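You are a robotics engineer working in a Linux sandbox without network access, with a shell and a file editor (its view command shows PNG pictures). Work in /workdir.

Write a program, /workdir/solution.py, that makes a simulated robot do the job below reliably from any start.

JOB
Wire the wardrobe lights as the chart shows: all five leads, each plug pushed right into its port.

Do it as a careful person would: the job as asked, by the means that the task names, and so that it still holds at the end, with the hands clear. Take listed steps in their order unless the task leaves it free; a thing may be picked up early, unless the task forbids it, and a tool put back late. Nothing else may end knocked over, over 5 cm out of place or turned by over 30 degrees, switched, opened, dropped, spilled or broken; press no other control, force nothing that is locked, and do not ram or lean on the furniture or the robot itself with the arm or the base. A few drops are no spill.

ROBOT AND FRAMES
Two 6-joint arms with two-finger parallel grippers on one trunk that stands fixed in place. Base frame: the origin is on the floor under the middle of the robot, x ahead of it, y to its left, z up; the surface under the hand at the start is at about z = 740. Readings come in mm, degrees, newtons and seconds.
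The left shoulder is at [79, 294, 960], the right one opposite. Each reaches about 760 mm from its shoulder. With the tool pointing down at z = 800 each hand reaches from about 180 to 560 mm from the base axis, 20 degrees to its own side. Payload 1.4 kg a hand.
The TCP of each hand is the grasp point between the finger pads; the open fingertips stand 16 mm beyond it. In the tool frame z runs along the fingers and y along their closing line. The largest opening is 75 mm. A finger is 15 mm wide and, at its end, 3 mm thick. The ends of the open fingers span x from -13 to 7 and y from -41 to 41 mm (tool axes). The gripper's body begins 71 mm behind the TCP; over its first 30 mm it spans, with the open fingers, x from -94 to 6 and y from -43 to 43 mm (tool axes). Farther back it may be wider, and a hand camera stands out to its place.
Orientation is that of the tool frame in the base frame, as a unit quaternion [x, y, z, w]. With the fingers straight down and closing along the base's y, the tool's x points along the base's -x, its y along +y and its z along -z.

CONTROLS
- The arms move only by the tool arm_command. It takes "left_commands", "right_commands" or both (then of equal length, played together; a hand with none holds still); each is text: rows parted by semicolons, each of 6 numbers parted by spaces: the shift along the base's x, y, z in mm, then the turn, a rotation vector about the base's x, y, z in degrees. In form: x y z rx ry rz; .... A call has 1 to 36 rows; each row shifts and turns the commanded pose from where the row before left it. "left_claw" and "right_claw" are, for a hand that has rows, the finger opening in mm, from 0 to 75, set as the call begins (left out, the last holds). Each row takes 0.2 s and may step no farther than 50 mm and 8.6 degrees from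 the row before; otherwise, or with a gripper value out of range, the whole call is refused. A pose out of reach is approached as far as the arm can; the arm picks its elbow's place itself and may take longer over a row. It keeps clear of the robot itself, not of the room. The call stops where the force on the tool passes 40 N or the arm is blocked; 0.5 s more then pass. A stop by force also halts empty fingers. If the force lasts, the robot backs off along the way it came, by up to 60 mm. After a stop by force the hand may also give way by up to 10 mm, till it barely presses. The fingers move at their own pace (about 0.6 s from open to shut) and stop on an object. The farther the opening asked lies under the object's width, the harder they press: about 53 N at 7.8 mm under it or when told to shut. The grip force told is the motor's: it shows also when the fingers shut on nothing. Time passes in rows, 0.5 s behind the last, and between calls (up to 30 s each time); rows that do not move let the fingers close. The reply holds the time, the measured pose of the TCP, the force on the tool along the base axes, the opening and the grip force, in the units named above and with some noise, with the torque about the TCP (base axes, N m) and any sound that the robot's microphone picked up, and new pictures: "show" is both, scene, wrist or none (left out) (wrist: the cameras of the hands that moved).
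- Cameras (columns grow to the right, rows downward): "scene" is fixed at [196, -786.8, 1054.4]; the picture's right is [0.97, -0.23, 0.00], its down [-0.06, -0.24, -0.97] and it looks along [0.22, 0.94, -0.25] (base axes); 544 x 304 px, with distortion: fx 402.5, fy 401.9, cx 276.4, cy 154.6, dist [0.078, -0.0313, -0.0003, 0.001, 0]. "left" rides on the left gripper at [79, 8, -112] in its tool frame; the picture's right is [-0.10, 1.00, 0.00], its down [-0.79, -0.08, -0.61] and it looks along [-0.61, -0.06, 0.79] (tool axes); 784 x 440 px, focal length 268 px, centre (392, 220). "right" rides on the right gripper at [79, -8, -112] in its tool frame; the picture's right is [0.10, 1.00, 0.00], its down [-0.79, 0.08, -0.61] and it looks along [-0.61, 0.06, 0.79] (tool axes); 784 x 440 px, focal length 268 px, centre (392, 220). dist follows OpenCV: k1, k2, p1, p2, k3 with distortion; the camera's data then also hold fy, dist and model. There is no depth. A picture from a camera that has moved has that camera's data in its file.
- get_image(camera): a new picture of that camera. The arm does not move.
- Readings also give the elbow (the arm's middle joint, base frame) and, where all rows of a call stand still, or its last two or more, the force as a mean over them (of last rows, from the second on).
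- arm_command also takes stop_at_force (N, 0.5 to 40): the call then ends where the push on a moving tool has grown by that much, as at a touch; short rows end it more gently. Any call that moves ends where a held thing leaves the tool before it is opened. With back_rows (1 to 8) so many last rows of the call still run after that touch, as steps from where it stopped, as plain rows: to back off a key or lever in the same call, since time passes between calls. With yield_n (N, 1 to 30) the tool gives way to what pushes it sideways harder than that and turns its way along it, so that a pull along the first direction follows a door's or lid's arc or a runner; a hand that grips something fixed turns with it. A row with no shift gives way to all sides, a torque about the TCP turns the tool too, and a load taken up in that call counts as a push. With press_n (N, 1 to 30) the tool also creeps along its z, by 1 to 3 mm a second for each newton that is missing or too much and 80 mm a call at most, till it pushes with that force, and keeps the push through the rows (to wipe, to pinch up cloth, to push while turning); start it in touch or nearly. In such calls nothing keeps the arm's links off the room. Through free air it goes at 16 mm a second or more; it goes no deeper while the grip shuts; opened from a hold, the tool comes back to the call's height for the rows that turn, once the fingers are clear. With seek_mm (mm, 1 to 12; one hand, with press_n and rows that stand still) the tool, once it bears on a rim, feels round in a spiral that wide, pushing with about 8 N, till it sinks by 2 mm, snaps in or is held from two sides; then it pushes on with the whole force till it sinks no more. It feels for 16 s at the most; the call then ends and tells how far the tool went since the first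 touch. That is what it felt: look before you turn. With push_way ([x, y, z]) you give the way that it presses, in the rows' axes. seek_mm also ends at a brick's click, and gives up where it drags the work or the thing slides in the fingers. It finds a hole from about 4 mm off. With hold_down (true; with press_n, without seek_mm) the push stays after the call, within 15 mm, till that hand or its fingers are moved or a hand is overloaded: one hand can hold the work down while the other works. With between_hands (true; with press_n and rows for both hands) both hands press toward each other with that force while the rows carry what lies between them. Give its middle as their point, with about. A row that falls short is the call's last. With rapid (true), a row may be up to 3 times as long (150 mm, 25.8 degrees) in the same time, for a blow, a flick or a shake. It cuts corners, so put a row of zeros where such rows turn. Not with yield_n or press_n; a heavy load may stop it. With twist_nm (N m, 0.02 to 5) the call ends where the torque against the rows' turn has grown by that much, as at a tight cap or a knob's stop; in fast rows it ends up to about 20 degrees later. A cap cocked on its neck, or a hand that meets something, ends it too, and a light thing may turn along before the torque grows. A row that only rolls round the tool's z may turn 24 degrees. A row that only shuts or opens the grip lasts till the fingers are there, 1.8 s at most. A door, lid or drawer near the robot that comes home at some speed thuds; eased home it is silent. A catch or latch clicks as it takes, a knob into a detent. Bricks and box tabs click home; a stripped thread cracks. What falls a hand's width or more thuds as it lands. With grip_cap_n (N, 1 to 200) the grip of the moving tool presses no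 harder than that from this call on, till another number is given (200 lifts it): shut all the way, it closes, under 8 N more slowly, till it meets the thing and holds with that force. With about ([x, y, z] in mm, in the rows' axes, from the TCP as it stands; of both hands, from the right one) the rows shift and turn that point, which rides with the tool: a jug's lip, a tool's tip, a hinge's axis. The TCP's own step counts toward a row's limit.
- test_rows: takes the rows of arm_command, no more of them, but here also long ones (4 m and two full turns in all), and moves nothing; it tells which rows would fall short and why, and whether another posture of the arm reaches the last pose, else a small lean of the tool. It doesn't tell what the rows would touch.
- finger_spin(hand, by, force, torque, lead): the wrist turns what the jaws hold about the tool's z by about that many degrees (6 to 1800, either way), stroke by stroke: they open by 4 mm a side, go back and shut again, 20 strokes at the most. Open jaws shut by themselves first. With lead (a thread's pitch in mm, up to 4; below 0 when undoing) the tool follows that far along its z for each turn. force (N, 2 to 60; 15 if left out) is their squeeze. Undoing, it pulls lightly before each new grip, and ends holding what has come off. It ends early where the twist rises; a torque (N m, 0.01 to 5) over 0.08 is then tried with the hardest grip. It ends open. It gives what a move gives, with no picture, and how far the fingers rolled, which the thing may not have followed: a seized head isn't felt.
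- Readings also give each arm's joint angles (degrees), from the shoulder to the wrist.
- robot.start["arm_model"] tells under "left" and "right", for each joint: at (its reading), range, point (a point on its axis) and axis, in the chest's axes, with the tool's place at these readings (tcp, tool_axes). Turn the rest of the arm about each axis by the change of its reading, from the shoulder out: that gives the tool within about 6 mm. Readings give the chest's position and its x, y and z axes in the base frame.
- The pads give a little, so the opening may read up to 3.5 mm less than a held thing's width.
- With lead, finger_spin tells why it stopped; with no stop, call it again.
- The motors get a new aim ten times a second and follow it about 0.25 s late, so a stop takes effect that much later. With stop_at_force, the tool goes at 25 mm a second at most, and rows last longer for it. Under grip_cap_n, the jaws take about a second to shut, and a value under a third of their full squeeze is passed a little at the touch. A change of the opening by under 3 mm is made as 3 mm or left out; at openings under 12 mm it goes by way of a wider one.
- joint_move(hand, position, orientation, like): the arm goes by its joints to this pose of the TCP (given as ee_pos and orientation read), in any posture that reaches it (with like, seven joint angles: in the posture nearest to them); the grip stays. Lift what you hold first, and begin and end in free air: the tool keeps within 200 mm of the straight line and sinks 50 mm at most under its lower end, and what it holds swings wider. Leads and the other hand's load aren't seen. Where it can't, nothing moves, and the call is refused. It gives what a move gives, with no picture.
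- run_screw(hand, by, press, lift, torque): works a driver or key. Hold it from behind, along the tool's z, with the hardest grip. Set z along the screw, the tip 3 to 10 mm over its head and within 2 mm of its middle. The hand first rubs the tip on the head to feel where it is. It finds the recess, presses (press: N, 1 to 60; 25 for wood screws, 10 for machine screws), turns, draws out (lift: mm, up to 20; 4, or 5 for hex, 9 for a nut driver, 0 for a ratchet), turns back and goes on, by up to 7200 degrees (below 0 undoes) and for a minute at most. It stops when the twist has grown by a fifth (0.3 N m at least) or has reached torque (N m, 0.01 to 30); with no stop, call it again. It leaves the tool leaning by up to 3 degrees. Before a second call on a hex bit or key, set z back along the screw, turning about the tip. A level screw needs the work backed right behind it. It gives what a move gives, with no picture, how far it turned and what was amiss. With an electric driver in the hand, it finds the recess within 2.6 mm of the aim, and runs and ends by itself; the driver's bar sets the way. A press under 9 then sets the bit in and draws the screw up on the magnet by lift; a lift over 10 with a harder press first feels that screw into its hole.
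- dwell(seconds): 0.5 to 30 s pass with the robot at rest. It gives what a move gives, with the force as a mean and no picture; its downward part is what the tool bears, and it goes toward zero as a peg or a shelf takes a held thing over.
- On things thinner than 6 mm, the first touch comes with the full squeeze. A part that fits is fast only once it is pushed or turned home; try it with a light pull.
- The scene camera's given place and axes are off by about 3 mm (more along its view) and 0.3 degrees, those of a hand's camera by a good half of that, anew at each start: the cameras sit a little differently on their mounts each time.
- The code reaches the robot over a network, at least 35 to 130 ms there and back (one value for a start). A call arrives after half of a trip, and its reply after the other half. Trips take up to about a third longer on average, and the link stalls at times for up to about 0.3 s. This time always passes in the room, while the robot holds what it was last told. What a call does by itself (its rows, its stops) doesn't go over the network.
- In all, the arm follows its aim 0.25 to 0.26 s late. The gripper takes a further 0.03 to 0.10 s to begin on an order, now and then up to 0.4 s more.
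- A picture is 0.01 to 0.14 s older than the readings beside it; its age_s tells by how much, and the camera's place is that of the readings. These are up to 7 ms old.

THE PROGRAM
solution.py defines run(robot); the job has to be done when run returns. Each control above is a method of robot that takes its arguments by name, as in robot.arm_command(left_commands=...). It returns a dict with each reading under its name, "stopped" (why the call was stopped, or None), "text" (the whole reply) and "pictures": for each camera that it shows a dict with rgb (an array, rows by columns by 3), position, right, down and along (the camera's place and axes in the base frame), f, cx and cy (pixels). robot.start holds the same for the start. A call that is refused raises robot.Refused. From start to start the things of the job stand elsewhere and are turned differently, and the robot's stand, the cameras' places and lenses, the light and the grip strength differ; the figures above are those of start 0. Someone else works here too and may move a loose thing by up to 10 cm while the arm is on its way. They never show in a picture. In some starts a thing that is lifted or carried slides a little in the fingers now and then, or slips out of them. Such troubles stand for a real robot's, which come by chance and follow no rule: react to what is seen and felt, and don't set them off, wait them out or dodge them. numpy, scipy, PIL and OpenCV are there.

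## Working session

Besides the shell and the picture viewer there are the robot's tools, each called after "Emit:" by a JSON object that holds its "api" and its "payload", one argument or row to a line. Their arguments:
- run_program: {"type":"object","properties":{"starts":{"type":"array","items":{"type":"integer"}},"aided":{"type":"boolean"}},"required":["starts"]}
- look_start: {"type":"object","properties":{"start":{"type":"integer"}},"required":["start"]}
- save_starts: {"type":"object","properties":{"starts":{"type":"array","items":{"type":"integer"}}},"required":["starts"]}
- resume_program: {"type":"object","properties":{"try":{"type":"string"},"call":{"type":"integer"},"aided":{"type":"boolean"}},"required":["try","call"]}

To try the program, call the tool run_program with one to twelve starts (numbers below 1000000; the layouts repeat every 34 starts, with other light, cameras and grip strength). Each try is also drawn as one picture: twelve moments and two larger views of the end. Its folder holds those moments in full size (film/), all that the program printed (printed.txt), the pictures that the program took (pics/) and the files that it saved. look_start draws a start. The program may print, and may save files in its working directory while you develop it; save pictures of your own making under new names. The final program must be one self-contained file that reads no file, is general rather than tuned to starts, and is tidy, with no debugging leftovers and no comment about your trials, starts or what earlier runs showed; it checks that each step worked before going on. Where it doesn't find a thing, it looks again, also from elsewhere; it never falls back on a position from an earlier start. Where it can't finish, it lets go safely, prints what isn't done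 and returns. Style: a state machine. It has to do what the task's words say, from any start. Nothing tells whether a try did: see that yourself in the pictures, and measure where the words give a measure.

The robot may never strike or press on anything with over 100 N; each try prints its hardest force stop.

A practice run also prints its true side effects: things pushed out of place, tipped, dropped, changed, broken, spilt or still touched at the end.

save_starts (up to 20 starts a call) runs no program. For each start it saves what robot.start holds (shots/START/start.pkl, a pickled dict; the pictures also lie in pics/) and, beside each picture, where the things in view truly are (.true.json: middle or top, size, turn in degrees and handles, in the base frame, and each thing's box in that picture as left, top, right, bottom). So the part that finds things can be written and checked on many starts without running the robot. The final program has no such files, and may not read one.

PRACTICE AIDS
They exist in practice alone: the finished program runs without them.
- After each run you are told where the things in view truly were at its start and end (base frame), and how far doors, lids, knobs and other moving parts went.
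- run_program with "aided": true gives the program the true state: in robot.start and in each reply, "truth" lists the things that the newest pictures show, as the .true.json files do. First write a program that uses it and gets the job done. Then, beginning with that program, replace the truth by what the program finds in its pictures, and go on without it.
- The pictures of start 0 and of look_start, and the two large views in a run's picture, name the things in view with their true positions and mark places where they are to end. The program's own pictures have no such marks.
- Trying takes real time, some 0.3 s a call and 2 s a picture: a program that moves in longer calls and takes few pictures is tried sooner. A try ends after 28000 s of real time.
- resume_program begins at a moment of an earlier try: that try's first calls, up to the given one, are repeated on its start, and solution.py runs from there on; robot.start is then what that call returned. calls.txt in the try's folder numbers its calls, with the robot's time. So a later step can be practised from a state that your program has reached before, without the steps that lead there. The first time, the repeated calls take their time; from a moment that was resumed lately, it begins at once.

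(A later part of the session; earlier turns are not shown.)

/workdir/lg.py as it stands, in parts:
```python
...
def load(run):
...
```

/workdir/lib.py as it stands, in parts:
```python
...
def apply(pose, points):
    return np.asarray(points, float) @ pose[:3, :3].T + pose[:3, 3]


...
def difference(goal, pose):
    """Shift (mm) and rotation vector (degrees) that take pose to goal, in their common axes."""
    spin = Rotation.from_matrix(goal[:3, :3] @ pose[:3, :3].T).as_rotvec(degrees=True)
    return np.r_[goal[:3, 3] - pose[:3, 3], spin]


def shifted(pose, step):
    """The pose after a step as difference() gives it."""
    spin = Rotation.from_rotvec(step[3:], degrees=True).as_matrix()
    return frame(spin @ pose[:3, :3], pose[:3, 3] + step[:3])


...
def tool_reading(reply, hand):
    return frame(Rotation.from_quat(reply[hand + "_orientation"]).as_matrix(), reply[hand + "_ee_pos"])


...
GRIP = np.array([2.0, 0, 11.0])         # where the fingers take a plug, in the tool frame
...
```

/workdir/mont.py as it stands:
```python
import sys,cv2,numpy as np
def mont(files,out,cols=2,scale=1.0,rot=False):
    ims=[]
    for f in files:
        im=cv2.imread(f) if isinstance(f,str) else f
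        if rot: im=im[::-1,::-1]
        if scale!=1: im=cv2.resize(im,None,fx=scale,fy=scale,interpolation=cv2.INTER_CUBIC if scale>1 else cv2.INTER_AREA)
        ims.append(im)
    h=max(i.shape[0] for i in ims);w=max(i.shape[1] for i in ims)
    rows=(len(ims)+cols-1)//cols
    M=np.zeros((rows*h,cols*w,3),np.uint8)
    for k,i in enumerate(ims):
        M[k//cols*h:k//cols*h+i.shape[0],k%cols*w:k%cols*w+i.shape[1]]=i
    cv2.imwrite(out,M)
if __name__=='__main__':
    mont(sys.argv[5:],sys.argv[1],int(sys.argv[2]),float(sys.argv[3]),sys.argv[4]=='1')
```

```bash
cd /workdir; cat src/20_vision.py src/25_plug.py src/27_find.py
```

```text
# ----------------------------------------------------------------------------------------------
# Pictures, and fitting outlines to them
# ----------------------------------------------------------------------------------------------
# Convex parts of one finger in the tool frame, y counted outward from its pad.
FINGER_PARTS = [[(7, 0, 15), (6, 3, 15), (-9, 0, 16), (-9, 3, 16), (4, 0, -25), (2, 15, -20),
                 (-18, 0, -25), (-18, 15, -20)],
                [(4, 0, -25), (2, 15, -20), (-18, 0, -25), (-18, 15, -20), (-2, 0, -62),
                 (-2, 29, -60), (-32, 0, -62), (-32, 29, -60)]]
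PALM = [(x, y, z) for x in (-94, 0) for y in (-43, 43) for z in (-66, -100)]


class View:
    """A hand camera's picture. pose is the camera's frame in the panel frame."""

    def __init__(self, picture, tool, opening):
        self.rgb = np.ascontiguousarray(picture["rgb"]).astype(np.float32)
        self.focal = picture["f"]
        self.centre = np.array([picture["cx"], picture["cy"]]) - 0.5
        self.size = np.array(self.rgb.shape[1::-1])
        axes = np.stack([picture["right"], picture["down"], picture["along"]], 1)
        self.read = frame(Rotation.from_matrix(axes).as_matrix(), picture["position"])
        self.mount = inverse(tool) @ self.read
        self.pose = None
        red, green, blue = cv2.split(cv2.GaussianBlur(self.rgb, (0, 0), 0.6))
        grey = (red + green + blue) / 3
        self.grey = grey
        # Each of these rises on the way out of a thing of its kind.
        self.channels = cv2.merge([np.maximum(red, blue), 1.5 * (red - blue), -grey, green - red])
        self.gripper = self.gripper_mask(opening)

    def pixels(self, local):
        return local[..., :2] / np.maximum(local[..., 2:], 1.0) * self.focal + self.centre

    def project(self, points, pose=None):
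        return self.pixels(apply(inverse(self.pose if pose is None else pose), points))

    def gripper_mask(self, opening):
        mask = np.zeros(self.grey.shape, np.uint8)
        parts = [np.array(PALM, float)]
        parts += [(np.array(part) + (0, opening / 2, 0)) * (1, side, 1)
                  for part in FINGER_PARTS for side in (1, -1)]
        for part in parts:
            hull = cv2.convexHull(self.project(part, self.mount).round().astype(np.int32))
            cv2.fillConvexPoly(mask, hull, 1)
        return cv2.dilate(mask, np.ones((9, 9), np.uint8))

    def sees(self, pixels, margin=3):
        inside = np.all((pixels > margin) & (pixels < self.size - 1 - margin), -1)
        return inside & (sample(self.gripper, pixels, cv2.INTER_NEAREST) == 0)


def sample(image, pixels, how=cv2.INTER_LINEAR):
    where = np.ascontiguousarray(pixels, np.float32)
    flat = where.reshape(-1, where.shape[-2], 2) if where.ndim > 2 else where[None]
    values = cv2.remap(image, flat, None, how, borderMode=cv2.BORDER_REPLICATE)
    return values.reshape(where.shape[:-1] + image.shape[2:])


def picture_normals(view, data, camera):
    """The way out of an outline at each of its points, as the camera sees it."""
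    pixels = view.project(data[:, :3], camera)
    along = unit(view.project(data[:, :3] + 0.2 * data[:, 3:6], camera) - pixels)
    outward = view.project(data[:, :3] + 0.2 * data[:, 6:9], camera) - pixels
    normals = along[:, ::-1] * (1, -1)
    return normals * np.sign(np.sum(normals * outward, 1, keepdims=True))


class Outline:
    """Points on a model's outline, with the way along it, the way out of it, and its kind."""

    def __init__(self):
        self.parts = []

    def add(self, points, along, outward, kind):
        count = len(points)
        self.parts.append(np.c_[points, np.broadcast_to(along, (count, 3)),
                                np.broadcast_to(outward, (count, 3)), np.full(count, kind)])

    def line(self, start, end, outward, kind, spacing=1.0):
        start, end = np.asarray(start, float), np.asarray(end, float)
        count = max(2, int(np.linalg.norm(end - start) / spacing))
        share = (np.arange(count)[:, None] + 0.5) / count
        self.add(start + share * (end - start), unit(end - start), outward, kind)

    def circle(self, centre, first, second, radius, kind, count):
        angle = np.arange(count)[:, None] * 2 * np.pi / count
        outward = np.cos(angle) * first + np.sin(angle) * second
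        self.add(centre + radius * outward, np.cos(angle) * second - np.sin(angle) * first,
                 outward, kind)

    def seen(self, view, camera, gap, hidden=None):
        """Points, picture normals and kinds of the visible part, thinned to one per gap pixels."""
        data = np.concatenate(self.parts)
        points, kinds = data[:, :3], data[:, 9].astype(int)
        pixels = view.project(points, camera)
        normals = picture_normals(view, data, camera)
        travelled = np.cumsum(np.r_[gap, np.linalg.norm(np.diff(pixels, axis=0), axis=1)]) // gap
        keep = (np.diff(travelled, prepend=0) > 0) & view.sees(pixels)
        if hidden is not None:
            keep[keep] = ~hidden(points[keep], camera[:3, 3])
        return points[keep], normals[keep], kinds[keep]


def behind_housings(points, eye, margin=-0.8):
    boxes = [(low, high) for low, high, _ in HOUSINGS]
    boxes += [((LENS_X - 27, y - 29, 0), (LENS_X + 27, y + 29, LENS_Z - 1)) for y in LIGHT_Y]
    low, high = np.array(boxes, float).transpose(1, 0, 2)[:, :, None]
    rays = eye - points + 1e-9
    first, second = (low - margin - points) / rays, (high + margin - points) / rays
    enter, leave = np.minimum(first, second).max(2), np.maximum(first, second).min(2)
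    return np.any(leave > np.maximum(enter, 0), 0)


def panel_outline(eye):
    outline = Outline()
    x, y, z = np.eye(3)
    for low, high, kind in HOUSINGS:
        corners = np.array([low, high], float)
        for axis, i, j in itertools.product(range(3), (0, 1), (0, 1)):
            a, b = [k for k in range(3) if k != axis]
            start = corners[0].copy()
            start[a], start[b] = corners[i, a], corners[j, b]
            first, second = (2 * i - 1) * np.eye(3)[a], (2 * j - 1) * np.eye(3)[b]
            if (first @ (eye - start) > 0) == (second @ (eye - start) > 0):
                continue
            along = np.eye(3)[axis]
            outward = unit(np.cross(along, eye - start))
            outward *= np.sign(outward @ (first + second))
            if second[2] >= 0:
                start += BEVEL * (outward - first - second)
            length = corners[1, axis] - corners[0, axis]
            outline.line(start + 2 * along, start + (length - 2) * along, outward, kind)
    for side in LIGHT_Y:
        outline.circle(np.array([LENS_X, side, LENS_Z]), x, y, LENS_RADIUS, BRIGHT, 120)
    for side in PORT_Y.values():
        outline.circle(np.array([FACE_X, side, PORT_Z]), y, z, PORT_RADIUS, DARK, 24)
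    back, left = PANEL_HALF
    outline.line((back, -left, 0), (back, left, 0), x, DARK, 6)
    for side in (1, -1):
        outline.line((0, side * left, 0), (back, side * left, 0), side * y, DARK, 6)
    return outline


def find_edges(view, pixels, normals, kinds, reach):
    """For each point the offset (px) along its normal to the likeliest edge, and its weight."""
    steps = np.arange(-2 * reach - 1, 2 * reach + 1.1, 0.5)
    line = pixels[:, None] + steps[:, None] * normals[:, None]
    along = (normals[:, ::-1] * (1, -1))[:, None]
    index = np.arange(len(pixels))
    profile = sum(sample(view.channels, line + k * along) for k in (-1, 0, 1))[index, :, kinds] / 3
    slope, steps = profile[:, 2:] - profile[:, :-2], steps[1:-1]
    before, middle, after = slope[:, :-2], slope[:, 1:-1], slope[:, 2:]
    peak = (middle >= before) & (middle > after) & (middle > 1.5)
    merit = peak * middle / (np.abs(middle) + 12) * np.exp(-0.5 * (steps[1:-1] / reach) ** 2)
    best = merit.argmax(1)
    before, middle, after = before[index, best], middle[index, best], after[index, best]
    offset = steps[1:-1][best] + 0.25 * (before - after) / np.minimum(before - 2 * middle + after, -1e-6)
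    found = merit[index, best] > 0
    return np.where(found, offset, 0), np.where(found, middle / (np.abs(middle) + 4), 0)


def fit_outline(view, seen, start, freedom, reaches):
    """Moves a model so that its outline lies on the picture's edges.

    start is the model's frame in the camera's, freedom a 6 x n matrix whose columns are the likely
    nudges to it, and seen(camera) its visible outline. Returns the new frame, the share of the
    outline that lies on an edge, and the number of points.
    """
    amounts = np.zeros(freedom.shape[1])
    share, count = 0.0, 0
    for reach in reaches:
        placed = start @ nudge(freedom @ amounts)
        points, normals, kinds = seen(inverse(placed))
        count = len(points)
        if count < 8:
            return start, 0.0, count
        pixels = view.pixels(apply(placed, points))
        offset, weight = find_edges(view, pixels, normals, kinds, reach)

        def across(trial):
            moved = view.pixels(apply(start @ nudge(freedom @ trial), points))
            return np.sum((moved - pixels) * normals, 1)

        slopes = np.stack([across(amounts + step) for step in 0.01 * np.eye(len(amounts))], 1) / 0.01
        change = np.zeros_like(amounts)
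        for tolerance in (reach, reach / 2, reach / 3, reach / 3):
            trust = weight / (1 + ((offset - slopes @ change) / tolerance) ** 2) ** 2 / reach
            normal = slopes.T @ (trust[:, None] * slopes) + np.eye(len(amounts))
            change = np.linalg.solve(normal, slopes.T @ (trust * offset) - amounts)
        amounts += change
        share = np.mean(weight * (np.abs(offset - slopes @ change) < 0.9))
    return start @ nudge(freedom @ amounts), share, count


def edge_slopes(view, blur):
    """The channels' slopes to the right and downward; none on the gripper or at the rim."""
    smooth = cv2.GaussianBlur(view.channels, (0, 0), blur)
    usable = np.pad(view.gripper[1:-1, 1:-1] == 0, 1)[..., None]
    return [cv2.Sobel(smooth, cv2.CV_32F, *order) * (blur / 8) * usable for order in ((1, 0), (0, 1))]


def edge_support(view, slopes, pixels, normals, kinds):
    """How well each of many placements (first axis of pixels) of an outline meets edges."""
    column, row = np.moveaxis(np.clip(pixels + 0.5, 0, view.size - 1).astype(int), -1, 0)
    right, down = (slope[row, column, kinds] for slope in slopes)
    outward = right * normals[:, 0] + down * normals[:, 1]
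    outward -= 0.5 * np.abs(right * normals[:, 1] - down * normals[:, 0])
    return np.mean(np.maximum(outward, 0) / (np.abs(outward) + 4), -1)


WRIST = np.array([0, 0, -190.0])        # in the tool frame; the hand's play turns it about here
GOOD_FIT, SURE_FIT = 0.38, 0.5


def locate_camera(view, guess, doubt):
    """Fits the panel to the picture, from a camera pose that is off by up to doubt degrees.

    Returns the camera's pose and the share of the panel's outline that was found.
    """
    def seen(camera):
        return panel_outline(camera[:3, 3]).seen(view, camera, 3.0, behind_housings)

    points, normals, kinds = seen(guess)
    if len(points) < 60:
        return guess, 0.0
    pivot = frame(view.mount[:3, :3].T, apply(inverse(view.mount), WRIST))
    grid = np.arange(-int(doubt / 0.6), int(doubt / 0.6) + 1) * 0.6
    spins = np.array(list(itertools.product(grid, grid, grid[len(grid) // 2 % 2::2])))
    turned = np.tile(np.eye(4), (len(spins), 1, 1))
    turned[:, :3, :3] = Rotation.from_rotvec(spins, degrees=True).as_matrix()
    cameras = guess @ pivot @ turned @ inverse(pivot)
    few = slice(None, None, max(1, len(points) // 200))
    local = (points[few] - cameras[:, None, :3, 3]) @ cameras[:, :3, :3]
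    support = edge_support(view, edge_slopes(view, 2.5), view.pixels(local), normals[few], kinds[few])
    results = []
    for _ in range(3):
        best = support.argmax()
        support[np.linalg.norm(spins - spins[best], axis=1) < 1.7] = -1
        about_eye = np.diag([8.0, 8, 8, 0.04, 0.04, 0.04])
        about_eye[:3, 3:] = 0.04 * np.cross(cameras[best, :3, 3], np.eye(3)).T
        placed, share, _ = fit_outline(view, seen, inverse(cameras[best]), about_eye, (7, 5, 4, 3, 2, 1.5))
        results.append((inverse(placed), share))
        if share > SURE_FIT:
            break
    return max(results, key=lambda result: result[1])


def search_panel(view):
    """Looks for the panel all over the bench. Returns what locate_camera does."""
    grid = np.array(list(itertools.product(np.arange(220, 600, 9.0), np.arange(-320, 240, 9.0))))
    data = np.concatenate(panel_outline(np.array([-100, 0, 300])).parts)
    data = data[np.r_[:len(data) - 190:8, len(data) - 190:len(data):4]]
    edges = edge_slopes(view, 4.0)
    cameras, supports = [], []
    for yaw in np.arange(-18, 19, 3.0):
        panels = np.tile(frame(turn("z", yaw), (0, 0, PANEL_TOP)), (len(grid), 1, 1))
        panels[:, :2, 3] = grid
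        placed = np.linalg.inv(panels) @ view.read
        normals = picture_normals(view, data, placed[len(grid) // 2])
        local = (data[:, :3] - placed[:, None, :3, 3]) @ placed[:, :3, :3]
        supports.append(edge_support(view, edges, view.pixels(local), normals, data[:, 9].astype(int)))
        cameras.append(placed)
    cameras, supports = np.concatenate(cameras), np.concatenate(supports)
    results = []
    for _ in range(6):
        best = cameras[supports.argmax()]
        supports[np.linalg.norm(cameras[:, :3, 3] - best[:3, 3], axis=1) < 35] = -1
        results.append(locate_camera(view, locate_camera(view, best, 3.0)[0], 1.2))
        if results[-1][1] > SURE_FIT:
            break
    return max(results, key=lambda result: result[1])
# Plug frame: x along the plug to its tip, origin in the middle of its eight-sided body.
PLUG_RADIUS, PLUG_HALF, BARREL = 5.5, 12.5, 10.0
TIP = np.array([PLUG_HALF + BARREL, 0, 0])
TAIL = -TIP
KIND = {"white": BRIGHT, "black": DARK, "red": RED}


def ring(x, radius, corners):
    angle = np.arange(corners) * 2 * np.pi / corners
    return np.c_[np.full(corners, x), radius * np.cos(angle), radius * np.sin(angle)]


PLUG_PARTS = [np.r_[ring(-PLUG_HALF, PLUG_RADIUS, 8), ring(PLUG_HALF, PLUG_RADIUS, 8)],
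              np.r_[ring(-PLUG_HALF, 4.2, 12), ring(TAIL[0], 2.7, 12)],
              np.r_[ring(TAIL[0], 2.4, 12), ring(TAIL[0] - 6, 2.6, 12)]]


def plug_outline(view, camera, kind, held):
    """The outline of a plug's body and tail, but for where its cord or the fingers cover it."""
    hulls, corners = [], []
    for part in PLUG_PARTS:
        pixels = view.project(part, camera).astype(np.float32)
        order = cv2.convexHull(pixels, returnPoints=False)[:, 0]
        hulls.append(pixels[order])
        corners.append(part[order])
    points, normals = [], []
    for index in (0, 1):
        hull, solid = hulls[index], corners[index]
        sides = np.roll(hull, -1, 0) - hull
        lengths = np.linalg.norm(sides, axis=1)
        places = np.arange(0, lengths.sum() - 0.01, 0.7)
        side = np.searchsorted(np.cumsum(lengths), places, "right")
        share = ((np.cumsum(lengths)[side] - places) / lengths[side])[:, None]
        found = share * solid[side] + (1 - share) * np.roll(solid, -1, 0)[side]
        pixels = view.project(found, camera)
        if held:
            keep = (np.abs(found[:, 1]) < 3.6) | (found[:, 0] < 1 - PLUG_HALF)
        else:
            keep = view.sees(pixels)
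        for other in hulls[:index] + hulls[index + 1:]:
            outward = unit(np.roll(other, -1, 0) - other)[:, ::-1] * (1, -1)
            keep &= np.max(np.sum((pixels[:, None] - other) * outward, 2), 1) > 0.5
        points.append(found[keep])
        normals.append((unit(sides[side])[:, ::-1] * (1, -1))[keep])
    points = np.concatenate(points)
    return points, np.concatenate(normals), np.full(len(points), kind)


def fit_plug(view, colour, guess, freedom, held=False, reaches=(4, 3, 2, 1.5)):
    """Fits a plug, whose frame in the camera's is about guess, to the picture."""
    def seen(camera):
        return plug_outline(view, camera, KIND[colour], held)

    return fit_outline(view, seen, guess, freedom, reaches)[:2]


def lying(x, y, heading):
    return frame(turn("z", heading), (x, y, PLUG_RADIUS))


ON_PANEL = np.diag([3.0, 3.0, 0.1, 0, 0.003, 0.1])
JUST_TAKEN = np.diag([2.0, 2.0, 0.1, 0, 0.003, 0.015])
IN_FINGERS = np.diag([3.0, 0.3, 3.0, 0, 0.1, 0.015])
# ----------------------------------------------------------------------------------------------
# Finding plugs and following cords
# ----------------------------------------------------------------------------------------------
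def disc(diameter):
    return cv2.getStructuringElement(cv2.MORPH_ELLIPSE, (diameter, diameter))


class Plan:
    """A picture laid flat on the panel, one pixel to the millimetre."""
    HEIGHT = 4.0
    CORNER, SIZE = np.array([-250.0, -520.0]), (470, 1040)

    def __init__(self, view):
        self.view = view
        ground = np.stack(np.meshgrid(*map(np.arange, self.SIZE)), -1) + self.CORNER
        pixels = view.project(np.dstack([ground, np.full(ground.shape[:2], self.HEIGHT)]))
        self.visible = view.sees(pixels)
        red, green, blue = cv2.split(np.log(sample(view.rgb, pixels) + 10))
        tints = {"white": (green + blue) / 2, "black": -np.maximum(red, blue), "red": red - green}
        self.narrow = {}
        for colour, tint in tints.items():
            tint = cv2.GaussianBlur(tint, (0, 0), 0.8)
            self.narrow[colour] = cv2.morphologyEx(tint, cv2.MORPH_TOPHAT, disc(25)) * self.visible

    def at(self, image, points):
        return sample(image, points - self.CORNER)

    def under(self, points):
        """Where points off the panel's top appear in the plan."""
        eye = self.view.pose[:3, 3]
        return (eye + (points - eye) * (self.HEIGHT - eye[2]) / (points[..., 2:] - eye[2]))[..., :2]


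def grid(*ranges):
    return np.array(list(itertools.product(*ranges)), float)


# Places on a plug's body, on its tail, and around it.
PLUG_PROBES = [grid(range(-10, 11, 4), (-3, 0, 3)), grid((-15, -19, -23, -27), (0,)),
               grid(range(-12, 13, 4), (9.5,)), grid(range(-12, 13, 4), (-9.5,)),
               np.r_[grid((17, 21), (-5.5, 5.5)), grid((27, 31), (0,)), grid((-19, -23), (-6.5, 6.5))]]


def find_plugs(plan, colour):
    """Loose plugs of a colour as (merit, frame), the best first."""
    narrow, view = plan.narrow[colour], plan.view
    eye = view.pose[:3, 3]
    thick = cv2.GaussianBlur(cv2.morphologyEx(narrow, cv2.MORPH_OPEN, disc(7)), (0, 0), 4)
    rows, columns = np.nonzero((thick == cv2.dilate(thick, disc(13))) & (thick > 0.05))
    blobs = (plan.CORNER + np.c_[columns, rows])[np.argsort(-thick[rows, columns])]
    blobs = blobs[~behind_housings(np.c_[blobs, np.full(len(blobs), plan.HEIGHT)], eye, 5.0)]
    headings = np.arange(-180, 180, 7.5)
    turns = np.array([turn("z", heading)[:2, :2].T for heading in headings])
    shifts = grid(*[np.arange(-7.5, 8, 1.5)] * 2)
    found = []
    for blob in blobs[:40]:
        body, tail, *around = [plan.at(narrow, (blob + shifts)[:, None, None] + probes @ turns)
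                               for probes in PLUG_PROBES]
        likeness = body.mean(2) - 0.5 * body.std(2) + 0.5 * np.minimum(tail.mean(2), body.mean(2))
        likeness -= 0.6 * sum(part.mean(2) for part in around)
        if likeness.max() < 0.15:
            continue
        place, heading = np.unravel_index(likeness.argmax(), likeness.shape)
        on_panel = np.all(np.abs(blob) < PANEL_HALF)
        ray = np.r_[blob + shifts[place], plan.HEIGHT] - eye
        height = PLUG_RADIUS - (0 if on_panel else PANEL_THICKNESS)
        guess = frame(turn("z", headings[heading]), eye + ray * (height - eye[2]) / ray[2])
        fitted, share = fit_plug(view, colour, inverse(view.pose) @ guess, ON_PANEL)
        merit = share * min(likeness.max() / 0.55, 1) * (1 if on_panel else 0.7)
        found.append((merit, view.pose @ fitted))
    return sorted((entry for entry in found if entry[0] > 0.3), key=lambda entry: -entry[0])


WHITE_CORD = 365.0      # from tail to tail
LOST = 12.0             # the cost of a pair of plugs between which no cord is seen


def follow_cord(plan, plugs, first):
    """The cost of the smoothest way along white cord from one plug's tail to each of the others."""
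    stride, bends = 5.0, np.radians(np.arange(-30, 31, 5.0))
    cord = cv2.GaussianBlur(np.minimum(plan.narrow["white"] / 0.3, 1), (0, 0), 1.0)
    cord = np.where(plan.visible, cord, 0.6).astype(np.float32)
    tails, tips = (plan.under(np.array([apply(plug, end) for plug in plugs])) for end in (TAIL, TIP))
    inward = np.arctan2(*(tips - tails).T[::-1])
    place, way = tails[first][None], np.array([inward[first] + np.pi])
    bend, cost = np.zeros(1), np.zeros(1)
    best = np.full(len(plugs), LOST)
    for length in np.arange(stride, WHITE_CORD + 70, stride):
        way = way[:, None] + bends
        place = place[:, None] + stride * np.stack([np.cos(way), np.sin(way)], -1)
        cost = (cost[:, None] + np.maximum(0.9 - plan.at(cord, place), 0)
                + 2.0 * bends ** 2 + 4.0 * (bends - bend[:, None]) ** 2)
        order = np.argsort(cost, axis=None)
        place, way, cost = place.reshape(-1, 2)[order], way.ravel()[order], cost.ravel()[order]
        cells = np.round(np.c_[place / 1.5, way / 0.12]) @ (1, 1e4, 1e8)
        keep = np.sort(np.unique(cells, return_index=True)[1])[:500]
        place, way, cost, bend = place[keep], way[keep], cost[keep], bends[order[keep] % len(bends)]
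        miss = np.sum((place[:, None] - tails) ** 2, 2) / 16 + 8 * (1 - np.cos(way[:, None] - inward))
        best = np.minimum(best, (cost[:, None] + miss).min(0) + ((length - WHITE_CORD) / 25) ** 2)
    return best
```

```bash
cd /workdir; cat sm.py rep.py lg.py pv.py; ls runs; python3 sm.py 013_start4 013_start3 | cut -c1-330
```

```text
# sm.py RUN... : one line per attempt
import sys,pickle,numpy as np
from lib import *
np.set_printoptions(suppress=True,linewidth=220,precision=1)
def f(a,p=0): return '('+' '.join(f'{v:.{p}f}' for v in a)+')'
for run in sys.argv[1:]:
    L=pickle.load(open(f'runs/{run}/log.pkl','rb'));print('#####',run);line='';pan=None;st='';hand=None;real=[];prev=None
    for kind,n,k in L:
        if kind=='state':
            st=k['name']
            if st=='approach': print(line);line=f"{n} {k['port']}:";hand=None
            elif st in('let_go','set_down','finish') or st not in('find_panel','survey','choose','grasp','carry','brace','enter','push','release','withdraw','unbrace'): line+=f' <{st.upper()}@{n}>'
            elif st=='survey': line+=' |S'
        elif kind=='call' and 't' in k['reply']:
            r=k['reply'];real.append(k.get('real'))
            for t in r.get('truth',[]):
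                if 'panel' in t['name']:
                    p=np.r_[t['centre'][:2],t['yaw']]
                    if pan is not None and np.abs(p-pan).max()>1.5: line+=f' PANEL{f(p-pan)}@{n}{st}'
                    if pan is None or np.abs(p-pan).max()>1.5: pan=p
            P=np.array([t['centre'] for t in r.get('truth',[]) if 'plug' in t['name']]).reshape(-1,3)
            if len(P)==10:
                if prev is not None:
                    mv=np.linalg.norm(P-prev,axis=1)>15
                    if mv.any() and st not in('carry','enter','push','set_down','brace'): line+=f' MOVED@{n}{st}'+''.join(f(d) for d in (P-prev)[mv][:3])+f'x{mv.sum()}'
                prev=P
            elif st=='carry': prev=None
            if r.get('stopped'): line+=f" STOP@{n}{st}[{r['stopped'][11:45]}]"
            if 'out of reach' in r['text']: line+=f' REACH@{n}{st}'
            if r.get('heard'): line+=f" '{r['heard']}'"
            if st=='brace': hf=r[('left' if 'left_commands' in k['args'] else 'right')+'_force']
        elif kind=='locate':
            if not k['ok']: line+=f" NOLOC@{n}({k['share']:.2f})"
            if st=='grasp' and hand is None: hand=k['hand'];line+=' '+hand[0]
        elif kind=='spot' and k['share']<.55: line+=f" spot{k['share']:.2f}@{n}"
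        elif kind=='grasped': line+=f" g{f(apply(inverse(k['held']),GRIP),1)}{k['share']:.2f} h{heading_of(k['plug']):.0f}"
        elif kind=='brace': br=k['pose']
        elif kind=='watch':
            d=k['tip2']-k['tip']
            if st in('enter','push'): line+=f" {st[0]}{f(k['tip'],1)}"
            if np.abs(d).max()>1.6 or k['share']<.3: line+=f" SLIP@{n}{f(d,1)}{k['share']:.2f}"
        elif kind=='released': line+=f" R{f(k['tip'],1)}{k['share']:.2f} B"+('None' if br is None else f(apply(br,GRIP)[:2])+f(hf))
    print(line);print('real',round(real[-1]-real[1]))
# rep.py RUN [from to] : the log of a try in short
import sys,pickle,numpy as np
from lib import *
np.set_printoptions(suppress=True,linewidth=220,precision=1)
L=pickle.load(open(f'runs/{sys.argv[1]}/log.pkl','rb'))
lo,hi=(int(sys.argv[2]),int(sys.argv[3])) if len(sys.argv)>3 else (0,9999)
def G(T): return apply(T,GRIP)
def rv(T): return Rotation.from_matrix(T[:3,:3]).as_rotvec(degrees=True)
def pl(T): return np.r_[T[:3,3],heading_of(T)]
for kind,n,k in L:
    if not lo<=n<=hi: continue
    if kind=='state': print('==',k['name'],k['port'])
    elif kind=='call' and n:
        r=k['reply'];a=k['args'];h='left' if 'left_commands' in a or a.get('camera')=='left' else 'right';o='right' if h=='left' else 'left'
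        new=[l for l in r['text'].split('\n') if l.strip() and not l.startswith(('left_','right_','chest','t:','pictures','stops so far')) and 'joints allow' not in l]
        print(f" {n} {h[0]} t{r['t']} rows{a.get(h+'_commands','').count(';')+1} F",np.array(r.get(h+'_mean force',r[h+'_force'])),'Fo',np.array(r.get(o+'_mean force',r[o+'_force'])),'w',r[h+'_grip_width'],new or '')
    elif kind=='play': print('     G',G(k['pose']),'lag',difference(k['aim'],k['reading']))
    elif kind=='locate': print('     loc',k['hand'][0],round(k['share'],2),'G',G(k['pose']),'jump',G(k['pose'])-G(k['before']),difference(k['pose'],k['before'])[3:],'cpu',round(k['cpu'],1))
    elif kind=='match': print('     match',k['colour'],[(int(m*100),*pl(p)[[0,1,3]].round().astype(int).tolist()) for m,p in k['found']],k['best'],k['wanted'])
    elif kind=='spot': print('     spot',pl(k['plug']),round(k['share'],2),'was',pl(k['before']))
    elif kind=='grasped': print('     grasped G in plug',apply(inverse(k['held']),GRIP),round(k['share'],2),pl(k['plug']))
    elif kind=='watch': print('     tip',k['tip'],'refit',k['tip2'],round(k['share'],2),'rot',rv(k['plug']),'drot',rv(inverse(k['held'])@k['fitted']))
    elif kind=='brace': print('     brace',None if k['pose'] is None else (G(k['pose']),k['pose'][:3,2].round(2)))
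    elif kind!='call': print('    ',kind,{a:(np.round(b,2) if not isinstance(b,(str,list,dict,set,type(None))) else b) for a,b in k.items()})
import glob,json,pickle,cv2,numpy as np,functools
@functools.lru_cache(None)
def load(run):
    L=pickle.load(open(f'/workdir/runs/{run}/log.pkl','rb'))
    files={}
    for f in sorted(glob.glob(f'/workdir/runs/{run}/pics/*_[lr]*.json')):
        if 'true' in f: continue
        j=json.load(open(f));files[(f.split('_')[-1][:-5],*np.round(j['position'],1),j.get('age_s'))]=f[:-5]+'.png'
    calls={n:k for kind,n,k in L if kind=='call'}
    for n,k in calls.items():
        for h,p in k['reply']['pictures'].items():
            p['file']=files.get((h,*np.round(p['position'],1),p.get('age_s')))
    return L,calls
def picture(run,n):
    r=load(run)[1][n]['reply']
    for h,p in r['pictures'].items():
        if h!='scene' and p['file']: return h,r,dict(p,rgb=cv2.imread(p['file'])[...,::-1].copy())
    return None
def view(run,n):
    import lib
    h,r,p=picture(run,n);v=lib.View(p,lib.tool_reading(r,h),r[h+'_grip_width'])
    for kind,m,k in load(run)[0]:
        if kind=='locate' and m==n: v.pose=k['camera']
    return v
# pv.py RUN n,n,... [cols] [scale] [crop x0 y0 x1 y1]: pictures of calls, upright
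import sys,glob,cv2
from mont import mont
import lg
ims=[]
for n in sys.argv[2].split(','):
    run=sys.argv[1]
    if ':' in n: run,n=n.split(':')
    q=lg.picture(run,int(n))
    if q is None: print('no picture',n);continue
    im=q[2]['rgb'][::-1,::-1,::-1].copy()
    if len(sys.argv)>5:
        x0,y0,x1,y1=map(int,sys.argv[5:9]);im=im[y0:y1,x0:x1]
    s=float(sys.argv[4]) if len(sys.argv)>4 else 1
    im=cv2.resize(im,None,fx=s,fy=s,interpolation=cv2.INTER_CUBIC if s>1 else cv2.INTER_AREA)
    cv2.putText(im,f'{run[4:]} {n} {q[0]}',(5,18),0,.55,(0,255,0),2);ims.append(im)
mont(ims,'v/a.png',int(sys.argv[3]) if len(sys.argv)>3 else 2)
002_start1
004_start0
005_start0
005_start1
005_start14
006_start0
007_start0
007_start11
008_start0
009_start0
010_start0
011_start0
012_start0
012_start1
012_start14
013_start10
013_start11
013_start14
013_start2
013_start3
013_start32
013_start4
013_start5
013_start6
013_start7
013_start8
013_start9
##### 013_start4
 |S
3 SPLITTER 1: l g(-4.3 1.7 -0.6)0.89 h0 e(84.8 2.2 -2.1) e(92.2 -0.1 0.3) e(82.7 0.3 2.5) e(92.9 -0.0 0.2) 'snap' p(99.1 0.1 0.3) R(99.4 0.2 0.1)0.90 B(60 -140)(3 2 18) |S
25 SPLITTER IN: l g(-5.2 1.2 0.1)0.44 h0 e(81.6 1.2 -2.6) e(86.1 -0.8 0.7) e(93.7 0.5 -0.5) SLIP@38(-0.8 -0.0 -0.9)0.24 'snap' p(99.9 0.2 0.2) SLIP@39(-0.2 0.0 -0.1)0.13 R(99.5 0.2 0.0)0.45 B(50 -100)(4 0 17) |S
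46 SWITCH OUT: l STOP@49grasp[row 4 (left hand): the force on th] g(-6.5 1.0 0.5)0.42 h43 e(82.6 0.4 -0.5) e(93.7 0.3 -0.8) SLIP@58(-1.3 -0.0 -0.4)0.29 'snap' p(100.5 0.4 -0.9) SLIP@59(-0.8 0.0 0.6)0.28 R(99.3 0.1 0.1)0.39 B(60 -20)(5 -0 16) |S
66 DRIVER OUT: l STOP@69grasp[row 4 (left hand): the force on th] g(-7.1 1.2 -0.3)0.59 h0 STOP@76brace[row 7 (right hand): the arm was bl] e(80.5 -1.5 -2.6) e(85.6 -1.5 0.2) e(94.1 0.3 -0.3) PANEL(22 1 -3)@81push p(96.1 0.6 14.8) SLIP@81(-0.3 -0.0 0.5)0.20 STOP@82push[row 7 (right hand): the arm was bl] PANEL(16 0 -2)@84push p(1
94 DRIVER OUT: MOVED@95approach(-27 -13 -140)(-3 -2 -69)x2 'thud' spot0.00@95 |S
98 SWITCH IN: l g(-2.3 1.3 2.5)0.65 h-7 SLIP@103(-1.0 -0.1 6.2)0.78 e(80.1 2.6 -4.6) SLIP@108(-1.4 -0.0 6.3)0.70 e(85.7 -2.5 2.1) SLIP@109(-1.6 -0.0 6.4)0.77 e(93.4 0.6 1.1) SLIP@110(-1.8 -0.0 7.3)0.76 p(93.5 0.8 1.3) SLIP@111(-2.1 -0.1 6.6)0.71 p(93.3 0.6 1.5) SLIP@113(-1.6 -0.0 6.5)0.71 p(93.5 0.5 1.4) SLIP@115(-1.5 -0.0 6.5)0
122 SWITCH IN: spot0.49@123 l spot0.47@124 spot0.47@125 g(-6.6 0.0 1.8)0.44 h-35 SLIP@128(0.7 -0.0 -1.9)0.34 e(81.7 -5.7 -0.3) e(84.3 -1.8 -0.3) e(87.2 1.1 -3.6) SLIP@135(0.1 0.0 -2.4)0.32 e(83.5 0.1 0.8) SLIP@136(-0.2 0.0 -1.8)0.33 e(87.7 1.0 -3.1) SLIP@137(-0.2 0.1 -3.0)0.38 e(87.9 1.2 -3.4) SLIP@138(-0.6 0.1 -2.0)0.36 e(81.7 
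153 LIGHT 1: r g(-5.7 -0.6 1.7)0.87 h24 e(83.2 0.2 0.0) e(93.8 0.2 0.1) 'snap' p(99.8 -0.1 0.4) R(100.2 -0.1 0.0)0.86 B(-50 50)(4 -1 17) |S MOVED@173survey(40 -9 -19)x1
174 SPLITTER 2: r g(-5.0 -0.4 1.4)0.86 h1 STOP@184brace[row 7 (left hand): the arm was blo] e(81.9 -2.6 -5.5) e(83.3 -0.5 -1.7) e(94.1 0.2 0.5) PANEL(4 -1 0)@189push 'snap' p(99.8 0.1 0.7) R(99.7 0.4 0.2)0.87 B(0 170)(0 -1 1) |S
196 LIGHT 3: r STOP@200grasp[row 4 (right hand): the force on t] g(-5.9 -0.4 2.4)0.85 h1 STOP@207brace[row 7 (left hand): the arm was blo] e(84.2 0.1 -0.9) e(95.1 0.2 -0.4) PANEL(19 -3 3)@211push p(100.2 2.0 6.1) SLIP@211(0.2 0.1 -7.2)0.80 STOP@212push[row 7 (left hand): the arm was blo] PANEL(19 -4 3)@214push NOLOC@214(0.17) <L
220 LIGHT 3: r STOP@224grasp[row 6 (right hand): the force on t] g(-6.6 -0.4 2.4)0.87 h7 STOP@231brace[row 7 (left hand): the arm was blo] e(82.7 1.7 -2.5) e(94.0 -0.2 -0.6) SLIP@234(-1.2 0.1 2.4)0.86 PANEL(21 -1 2)@235push NOLOC@235(0.21) <LET_GO@235> |S MOVED@240survey(16 3 0)(18 3 0)(27 3 0)x7
241 SPLITTER 3: r g(-4.9 -0.6 2.0)0.81 h0 SLIP@246(0.1 -0.0 1.8)0.86 e(84.5 -1.9 0.2) e(94.3 0.4 -0.1) 'snap' p(100.1 0.5 -0.8) R(99.2 -0.1 0.2)0.82 B(-40 110)(3 2 20) |S
260 LIGHT 2: r STOP@263grasp[row 5 (right hand): the force on t] g(-8.0 -0.0 1.3)0.82 h-21 STOP@270brace[row 7 (left hand): the arm was blo] e(83.0 -1.6 -3.3) e(89.1 -2.1 -2.1) e(84.6 -1.7 2.3) e(92.1 0.1 1.7) e(84.2 1.1 -2.4) e(89.4 1.1 -4.7) e(83.2 3.5 -2.6) e(93.3 0.2 1.0) PANEL(16 0 2)@280push 'snap' NOLOC@280(0.18) <LET_GO@
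real 2696
##### 013_start3
 |S
3 SPLITTER 1: l STOP@7grasp[row 5 (left hand): the force on th] g(-7.6 -2.4 -0.1)0.81 h0 e(82.8 1.8 -3.5) e(92.6 0.3 -1.0) SLIP@16(0.0 0.0 1.6)0.85 'snap' p(99.4 0.4 -0.5) R(99.1 0.5 0.1)0.89 B(-80 -140)(6 1 17) |S
24 SPLITTER IN: l g(-4.6 -2.3 -0.3)0.55 h-0 e(81.9 1.7 -2.9) e(93.1 0.2 -0.7) 'snap' p(100.2 0.5 -0.2) R(99.5 0.0 -0.0)0.41 B(30 -100)(3 -2 20) |S
44 SWITCH OUT: l g(-4.6 -2.7 -0.6)0.61 h43 e(85.0 1.0 0.3) e(89.7 1.3 -1.3) e(84.9 0.0 2.7) e(93.7 0.4 0.7) 'snap' p(99.1 0.4 0.7) R(99.5 0.2 0.1)0.59 B(60 -20)(5 0 16) |S
65 DRIVER OUT: l g(-5.0 -2.5 -0.5)0.70 h0 e(82.6 0.0 -0.3) e(89.8 0.2 -1.3) e(83.2 -1.2 2.2) e(93.0 0.6 0.4) 'snap' p(99.0 0.3 0.7) R(100.0 0.1 -0.1)0.81 B(0 150)(4 0 17) |S
86 SWITCH IN: l g(-6.4 -2.3 0.0)0.76 h8 e(83.2 1.9 -1.2) e(94.1 0.2 -0.1) 'snap' p(101.2 0.0 0.2) R(99.5 0.2 -0.2)0.77 B(-40 40)(5 -1 17) |S
105 LIGHT 1: r g(-7.8 0.6 -1.3)0.87 h15 e(82.6 1.6 -0.5) e(92.9 -0.0 -0.2) 'snap' p(99.5 0.2 -0.3) R(99.6 0.1 0.1)0.90 B(-40 50)(6 -0 15) |S MOVED@124survey(25 -2 -14)x1
125 SPLITTER 2: r g(-6.4 0.6 -0.6)0.86 h0 e(83.9 0.1 -0.9) e(92.8 0.4 -0.9) 'snap' p(99.6 0.5 0.0) R(99.1 0.2 0.2)0.89 B(-70 190)(6 -1 14) |S
145 LIGHT 3: r g(-5.5 0.9 0.6)0.89 h-0 STOP@154brace[row 7 (left hand): the arm was blo] e(83.3 1.3 -2.0) e(92.7 -0.5 0.7) PANEL(25 -1 3)@158push p(91.1 2.1 12.5) SLIP@158(-0.7 0.1 4.5)0.70 STOP@159push[row 7 (left hand): the arm was blo] PANEL(8 -1 1)@161push p(142.8 -2.9 46.3) SLIP@161(-0.1 0.0 0.6)0.25 STOP@162push[row 7 (lef
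171 SPLITTER 3: r g(-5.5 0.4 -1.4)0.83 h49 NOLOC@178(0.25) e(79.8 0.7 -1.7) e(83.7 -0.1 -0.1) e(93.2 0.4 -0.5) 'snap' p(100.0 0.5 -0.1) R(99.3 0.3 0.1)0.89 B(0 130)(4 0 21) |S MOVED@191survey(14 -5 -15)x1
192 LIGHT 3: r <LET_GO@198> |S
203 LIGHT 2: r g(-5.7 0.9 -0.2)0.87 h-19 STOP@213brace[row 7 (left hand): the arm was blo] e(82.3 0.6 -0.9) e(90.6 0.5 -2.9) e(83.8 1.7 0.1) e(93.0 0.5 0.3) PANEL(19 0 3)@219push p(96.2 0.1 6.2) SLIP@219(0.4 0.1 -5.8)0.91 STOP@220push[row 7 (left hand): the arm was blo] PANEL(15 0 2)@222push p(96.2 0.1 7.7) SLIP@222(-0.6 0.1 -7.
232 LIGHT 2: spot0.22@233 |S
236 LIGHT 3: r g(-5.2 -1.6 -0.6)0.49 h-34 STOP@245brace[row 7 (left hand): the arm was blo] e(83.5 -0.5 -0.5) e(92.0 1.0 -3.8) e(83.3 1.2 1.1) SLIP@249(0.9 -0.0 -2.3)0.42 e(94.4 2.0 3.0) PANEL(22 7 3)@251push p(86.2 5.9 2.9) SLIP@251(0.5 -0.0 -2.5)0.37 STOP@252push[row 7 (left hand): the arm was blo] REACH@254push p(157.4 3.7 54
273 LIGHT 2: spot0.16@274 |S |S |S
real 2314
```

```bash
cd /workdir; cat > t16.py <<'E'
import pickle,glob,numpy as np
from lib import *
np.set_printoptions(suppress=True,linewidth=220,precision=1)
rows=[]
for d in sorted(glob.glob('runs/01[123]_*')):
    L=pickle.load(open(d+'/log.pkl','rb'));st='';last={}
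    for i,(kind,n,k) in enumerate(L):
        if kind=='state': st=k['name']
        if kind=='play': last[k['hand']]=k
        if kind=='call' and st=='brace':
            a=k['args'];h='left' if 'left_commands' in a else 'right'
            R=np.array([[float(v) for v in r.split()] for r in a[h+'_commands'].split(';')])
            if len(R)==7 and h in last and apply(last[h]['pose'],GRIP)[2]<12:
                aim=last[h]['aim']
                for r in R: aim=shifted(aim,r)
                rd=tool_reading(k['reply'],h)
                lead=difference(aim,rd)
                rows.append((np.linalg.norm(lead[:3]),d[5:],n,h[0],bool(k['reply']['stopped']),lead,np.array(k['reply'][h+'_force']),rd[:3,3],R.sum(0), difference(aim,last[h]['reading'])))
rows.sort(key=lambda r:np.linalg.norm(r[-1][:3]))
for r in rows[::2]: print(r[1],r[2],r[3],'BLOCK' if r[4] else '     ',round(np.linalg.norm(r[-1][:3]),1),r[-1],'lead',round(r[0],1),r[6],r[7].round())
E
python3 t16.py
```

```text
013_start9 33 l       52.0 [-46.   15.3 -18.8   2.9   9.5   0.4] lead 47.4 [ 5.2  0.7 16.6] [300. 149. 773.]
013_start5 35 l       58.0 [-52.8  12.6 -20.6   2.6  10.8   0.1] lead 52.9 [ 5.9 -0.4 15.9] [333. 175. 770.]
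013_start2 160 l       61.0 [-55.3  17.6 -18.7   3.4  11.4   0.1] lead 55.1 [ 6.3 -1.  16.7] [312. 162. 769.]
013_start2 140 l       61.9 [-48.4  22.8 -31.1   5.2   9.9  -0.1] lead 56.7 [ 6.9 -2.  17.3] [306.  32. 771.]
013_start3 135 l       65.1 [-57.3  20.9 -22.5   4.   11.9   0.1] lead 58.8 [ 5.9 -0.6 14.4] [311. 122. 770.]
013_start32 210 l       66.7 [-60.6  16.4 -22.5   3.5  12.5  -0.1] lead 61.0 [ 5.3 -0.5 15.8] [345. 166. 768.]
013_start9 165 l       86.1 [-69.7  36.7 -34.8   7.7  14.4  -0.5] lead 79.0 [ 4.9  1.3 21.6] [350.  66. 768.]
013_start3 95 r       90.7 [-69.8 -42.5 -39.3  -9.2  14.2   0.9] lead 84.3 [ 4.9 -0.6 17. ] [339. -21. 769.]
013_start32 13 r       92.6 [-84.1 -21.8 -32.   -4.3  17.3   0.2] lead 85.5 [ 4.5 -0.5 16.3] [ 390. -179.  767.]
013_start5 93 r       93.7 [-79.6 -36.4 -33.2  -7.5  16.3   0.6] lead 86.4 [ 5.8 -0.1 17.6] [ 354. -105.  768.]
013_start11 41 l       94.3 [-80.9  34.  -34.7   6.9  16.7  -0.5] lead 87.0 [ 3.6  2.  22. ] [361. 108. 769.]
013_start6 33 r       95.1 [-85.7 -25.8 -32.1  -5.   17.7   0.3] lead 87.8 [ 6.   0.  17.6] [ 371. -161.  769.]
013_start9 121 r       95.2 [-79.6 -35.3 -38.5  -7.6  16.2   1.2] lead 87.5 [ 5.2 -1.1 18.7] [362. -74. 770.]
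013_start32 55 r       95.6 [-77.  -35.7 -44.1  -7.9  15.9   0.7] lead 88.9 [ 6.1 -0.5 16.3] [392. -47. 767.]
013_start6 13 r       96.1 [-89.  -18.8 -30.9  -3.5  18.3   0.2] lead 88.9 [ 5.5 -0.4 15.9] [ 380. -202.  769.]
013_start32 229 l       96.7 [-66.3  48.1 -51.5  11.1  12.9  -1.6] lead 90.9 [ 6.4 -0.9 14.2] [311. -78. 773.]
013_start2 33 r       97.1 [-85.6 -31.1 -33.5  -6.1  17.7   0.4] lead 89.3 [ 6.1  1.6 15.3] [ 361. -137.  771.]
013_start6 132 l       97.3 [-84.2  34.4 -34.6   7.1  17.3  -0.7] lead 89.6 [ 5.3 -0.4 13.9] [362. 119. 770.]
013_start3 115 l       98.4 [-72.6  46.3 -47.7  10.3  14.6  -1.4] lead 92.9 [ 6.2 -0.1 15.3] [334. -25. 776.]
013_start10 53 r       100.7 [-78.4 -36.8 -51.2  -8.7  15.9   1.2] lead 93.4 [ 6.2 -0.1 14.2] [398.  -6. 770.]
013_start3 53 r       101.2 [-83.  -31.6 -48.5  -7.4  17.3   0.6] lead 94.1 [ 4.7  0.1 16.3] [438. -78. 768.]
013_start7 231 l       102.3 [-72.4  52.7 -49.3  11.7  14.6  -1. ] lead 94.5 [ 3.3  0.8 20.5] [345. -30. 770.]
013_start2 52 r       103.6 [-83.5 -37.7 -48.3  -8.4  17.3   0.8] lead 96.2 [ 5.6 -0.1 15. ] [402. -47. 772.]
013_start2 80 r       104.2 [-83.9 -38.3 -48.5  -8.5  17.3   0.8] lead 96.1 [ 6.9  0.6 16.2] [401. -46. 771.]
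013_start4 132 r       105.8 [-79.6 -40.2 -56.9  -9.6  16.    1.6] lead 98.0 [ 6.1 -1.  19.6] [391.  30. 773.]
013_start32 191 l       111.2 [-71.3  45.8 -72.1  12.4  13.4  -2. ] lead 104.3 [ 7.1 -0.9 17.1] [ 355. -156.  774.]
013_start5 221 l       117.2 [-89.9  49.8 -56.4  11.   17.9  -2.2] lead 108.6 [ 4.9  0.9 16.2] [373.   5. 765.]
013_start5 13 l       121.7 [-101.    44.9  -51.1    9.5   20.5   -1.4] lead 113.4 [ 3.7  1.4 18.6] [390.  90. 763.]
013_start7 33 r       124.3 [-96.3 -53.7 -57.4 -11.4  19.8   1.8] lead 115.5 [ 3.8 -0.3 16.7] [374. -37. 770.]
013_start10 287 r       124.7 [-87.9 -61.7 -63.4 -13.6  17.5   2.4] lead 115.4 [ 6.3 -0.2 14.5] [353.  41. 768.]
013_start10 33 r BLOCK 125.0 [-103.6  -44.3  -54.2   -9.4   21.2    1.5] lead 129.3 [0.9 0.3 1.2] [405. -86. 773.]
013_start2 236 l       125.4 [-82.5  62.5 -70.9  14.4  15.8  -2.8] lead 118.1 [ 3.6  3.6 19.6] [ 343. -110.  771.]
013_start5 74 r       125.6 [-92.2 -61.1 -59.5 -13.2  18.5   1.9] lead 117.0 [ 6.7 -0.1 16.1] [368.   3. 765.]
013_start8 55 r       126.6 [-102.5  -49.7  -55.3  -10.5   21.     1.4] lead 118.0 [ 4.1 -0.1 17.7] [388. -76. 768.]
013_start10 113 r       126.8 [-92.2 -53.  -69.1 -12.3  18.1   2.7] lead 117.8 [ 4.9 -4.2 22.2] [391.  47. 767.]
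013_start11 173 l       127.3 [-93.7  58.5 -63.3  12.7  19.   -2.1] lead 119.4 [ 4.   0.7 17.6] [379.  -8. 769.]
013_start4 250 l       127.9 [-104.7   45.5  -57.6    9.7   21.4   -1.4] lead 119.2 [ 3.2  2.2 20. ] [415.  82. 765.]
013_start9 144 l BLOCK 128.1 [-83.3  66.8 -70.9  15.   16.3  -2.1] lead 130.3 [ 1.1 -1.6 -0.6] [ 368. -105.  769.]
013_start8 13 l       129.8 [-106.8   45.7  -57.9    9.6   21.9   -1.5] lead 121.0 [ 4.4  1.3 18.5] [410.  92. 767.]
013_start3 74 r       130.3 [-87.5 -64.6 -71.6 -14.7  17.2   2.1] lead 121.1 [ 4.4  0.3 17.3] [375.  85. 766.]
013_start4 184 l BLOCK 130.8 [-113.1   37.8  -53.7    7.8   23.1   -0.7] lead 133.8 [ 0.9 -0.4  0.8] [428. 154. 770.]
013_start11 13 l       131.5 [-104.2   50.5  -62.3   10.8   21.4   -1.6] lead 123.1 [ 5.   1.4 17.3] [413.  56. 768.]
013_start10 234 l       131.6 [-110.2   42.1  -58.3    9.    22.5   -0.8] lead 120.2 [ 2.   3.6 25.3] [435. 114. 760.]
013_start4 35 r       132.0 [-110.   -42.8  -59.1   -9.1   22.7    1.4] lead 122.9 [ 4.4  0.3 16.6] [ 409. -106.  773.]
013_start14 160 l       132.6 [-92.2  66.5 -68.2  14.7  18.5  -2.2] lead 124.1 [ 3.6  2.9 19. ] [368. -41. 770.]
013_start4 13 r       133.2 [-114.9  -34.2  -58.1   -7.3   23.7    1.1] lead 124.2 [ 3.4  2.1 17.5] [ 422. -148.  772.]
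013_start9 100 r       134.0 [-98.1 -56.1 -72.1 -13.1  19.5   2.6] lead 124.2 [ 3.3 -3.1 20.3] [406.  32. 771.]
013_start7 212 l       134.5 [-113.7   40.7  -59.2    8.5   23.4   -0.6] lead 125.5 [ 2.9  0.5 22.7] [439. 138. 766.]
013_start11 140 l       134.7 [-83.3  70.4 -79.2  16.2  16.   -2.7] lead 126.8 [ 5.4 -0.1 17.3] [ 342. -138.  772.]
013_start10 83 r BLOCK 135.4 [-85.7 -64.7 -82.5 -15.5  16.    2.9] lead 136.2 [0.8 0.8 1.3] [368. 154. 774.]
013_start11 63 r BLOCK 136.2 [-110.8  -44.8  -65.3   -9.7   23.     1.5] lead 140.3 [ 0.3 -1.   0.7] [443. -88. 781.]
013_start14 82 r BLOCK 136.3 [-102.3  -54.7  -71.6  -12.4   20.7    2. ] lead 138.5 [0.9 0.7 1.1] [437.   5. 774.]
013_start9 185 l BLOCK 138.3 [-81.7  65.7 -90.2  16.4  15.3  -2.6] lead 138.5 [ 3.1 -4.7  1.8] [ 369. -198.  771.]
013_start10 188 l BLOCK 139.0 [-82.1  77.4 -81.1  17.7  15.7  -2.1] lead 140.7 [ 1.1 -0.2  0.4] [ 352. -155.  772.]
013_start10 256 l BLOCK 140.3 [-95.6  63.4 -80.8  14.8  18.9  -1.9] lead 139.9 [ 1.6 -2.1  3. ] [429. -87. 770.]
013_start6 207 l BLOCK 140.8 [-89.   64.5 -87.9  15.9  16.8  -3.1] lead 141.4 [ 0.7 -0.8 -0.8] [ 387. -158.  779.]
013_start4 231 l BLOCK 142.1 [-81.4  70.5 -92.6  17.4  14.7  -3.1] lead 142.7 [ 0.2 -2.6  0.6] [ 341. -217.  777.]
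013_start10 208 l BLOCK 142.5 [-85.8  73.8 -86.7  17.4  16.4  -2.2] lead 142.8 [ 1.3 -1.1  1.6] [ 377. -163.  771.]
013_start4 207 l BLOCK 142.8 [-82.8  72.7 -90.8  17.6  15.4  -2.7] lead 143.3 [ 0.3 -2.   1.2] [ 356. -197.  776.]
013_start2 198 l BLOCK 143.3 [-89.7  65.3 -90.7  16.1  16.9  -3. ] lead 143.8 [ 1.4 -0.3  0.3] [ 392. -168.  777.]
013_start7 120 r BLOCK 143.9 [ -84.6  -59.5 -100.   -15.9   15.     4.1] lead 144.1 [0.8 0.3 0.9] [360. 234. 783.]
013_start3 213 l BLOCK 144.9 [-90.1  65.8 -92.4  16.4  16.8  -3.5] lead 146.0 [1.3 0.4 2. ] [ 381. -170.  785.]
013_start7 180 l BLOCK 145.2 [-87.9  76.2 -86.8  17.7  17.2  -2.1] lead 145.2 [ 0.2 -0.2  4.5] [ 386. -144.  776.]
013_start11 192 l BLOCK 145.5 [-86.9  62.9 -98.2  16.5  16.1  -3.2] lead 147.5 [ 0.6 -0.9  1.8] [ 389. -211.  779.]
013_start11 282 l BLOCK 146.5 [-93.5  56.1 -97.8  15.1  17.7  -3.2] lead 147.0 [ 0.6 -2.6  1. ] [ 432. -174.  777.]
013_start6 152 l BLOCK 147.1 [-81.8  71.1 -99.4  18.2  14.4  -3.5] lead 147.1 [-0.3  0.8  1.2] [ 336. -242.  781.]
013_start11 240 l BLOCK 148.5 [ -93.7   55.3 -101.    15.2   17.9   -3.2] lead 148.9 [ 0.7 -0.4  3.5] [ 439. -180.  777.]
013_start14 188 l BLOCK 151.0 [ -85.    70.8 -102.8   18.3   15.4   -3.3] lead 151.0 [ 0.1 -0.3 -0.1] [ 360. -238.  780.]
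```

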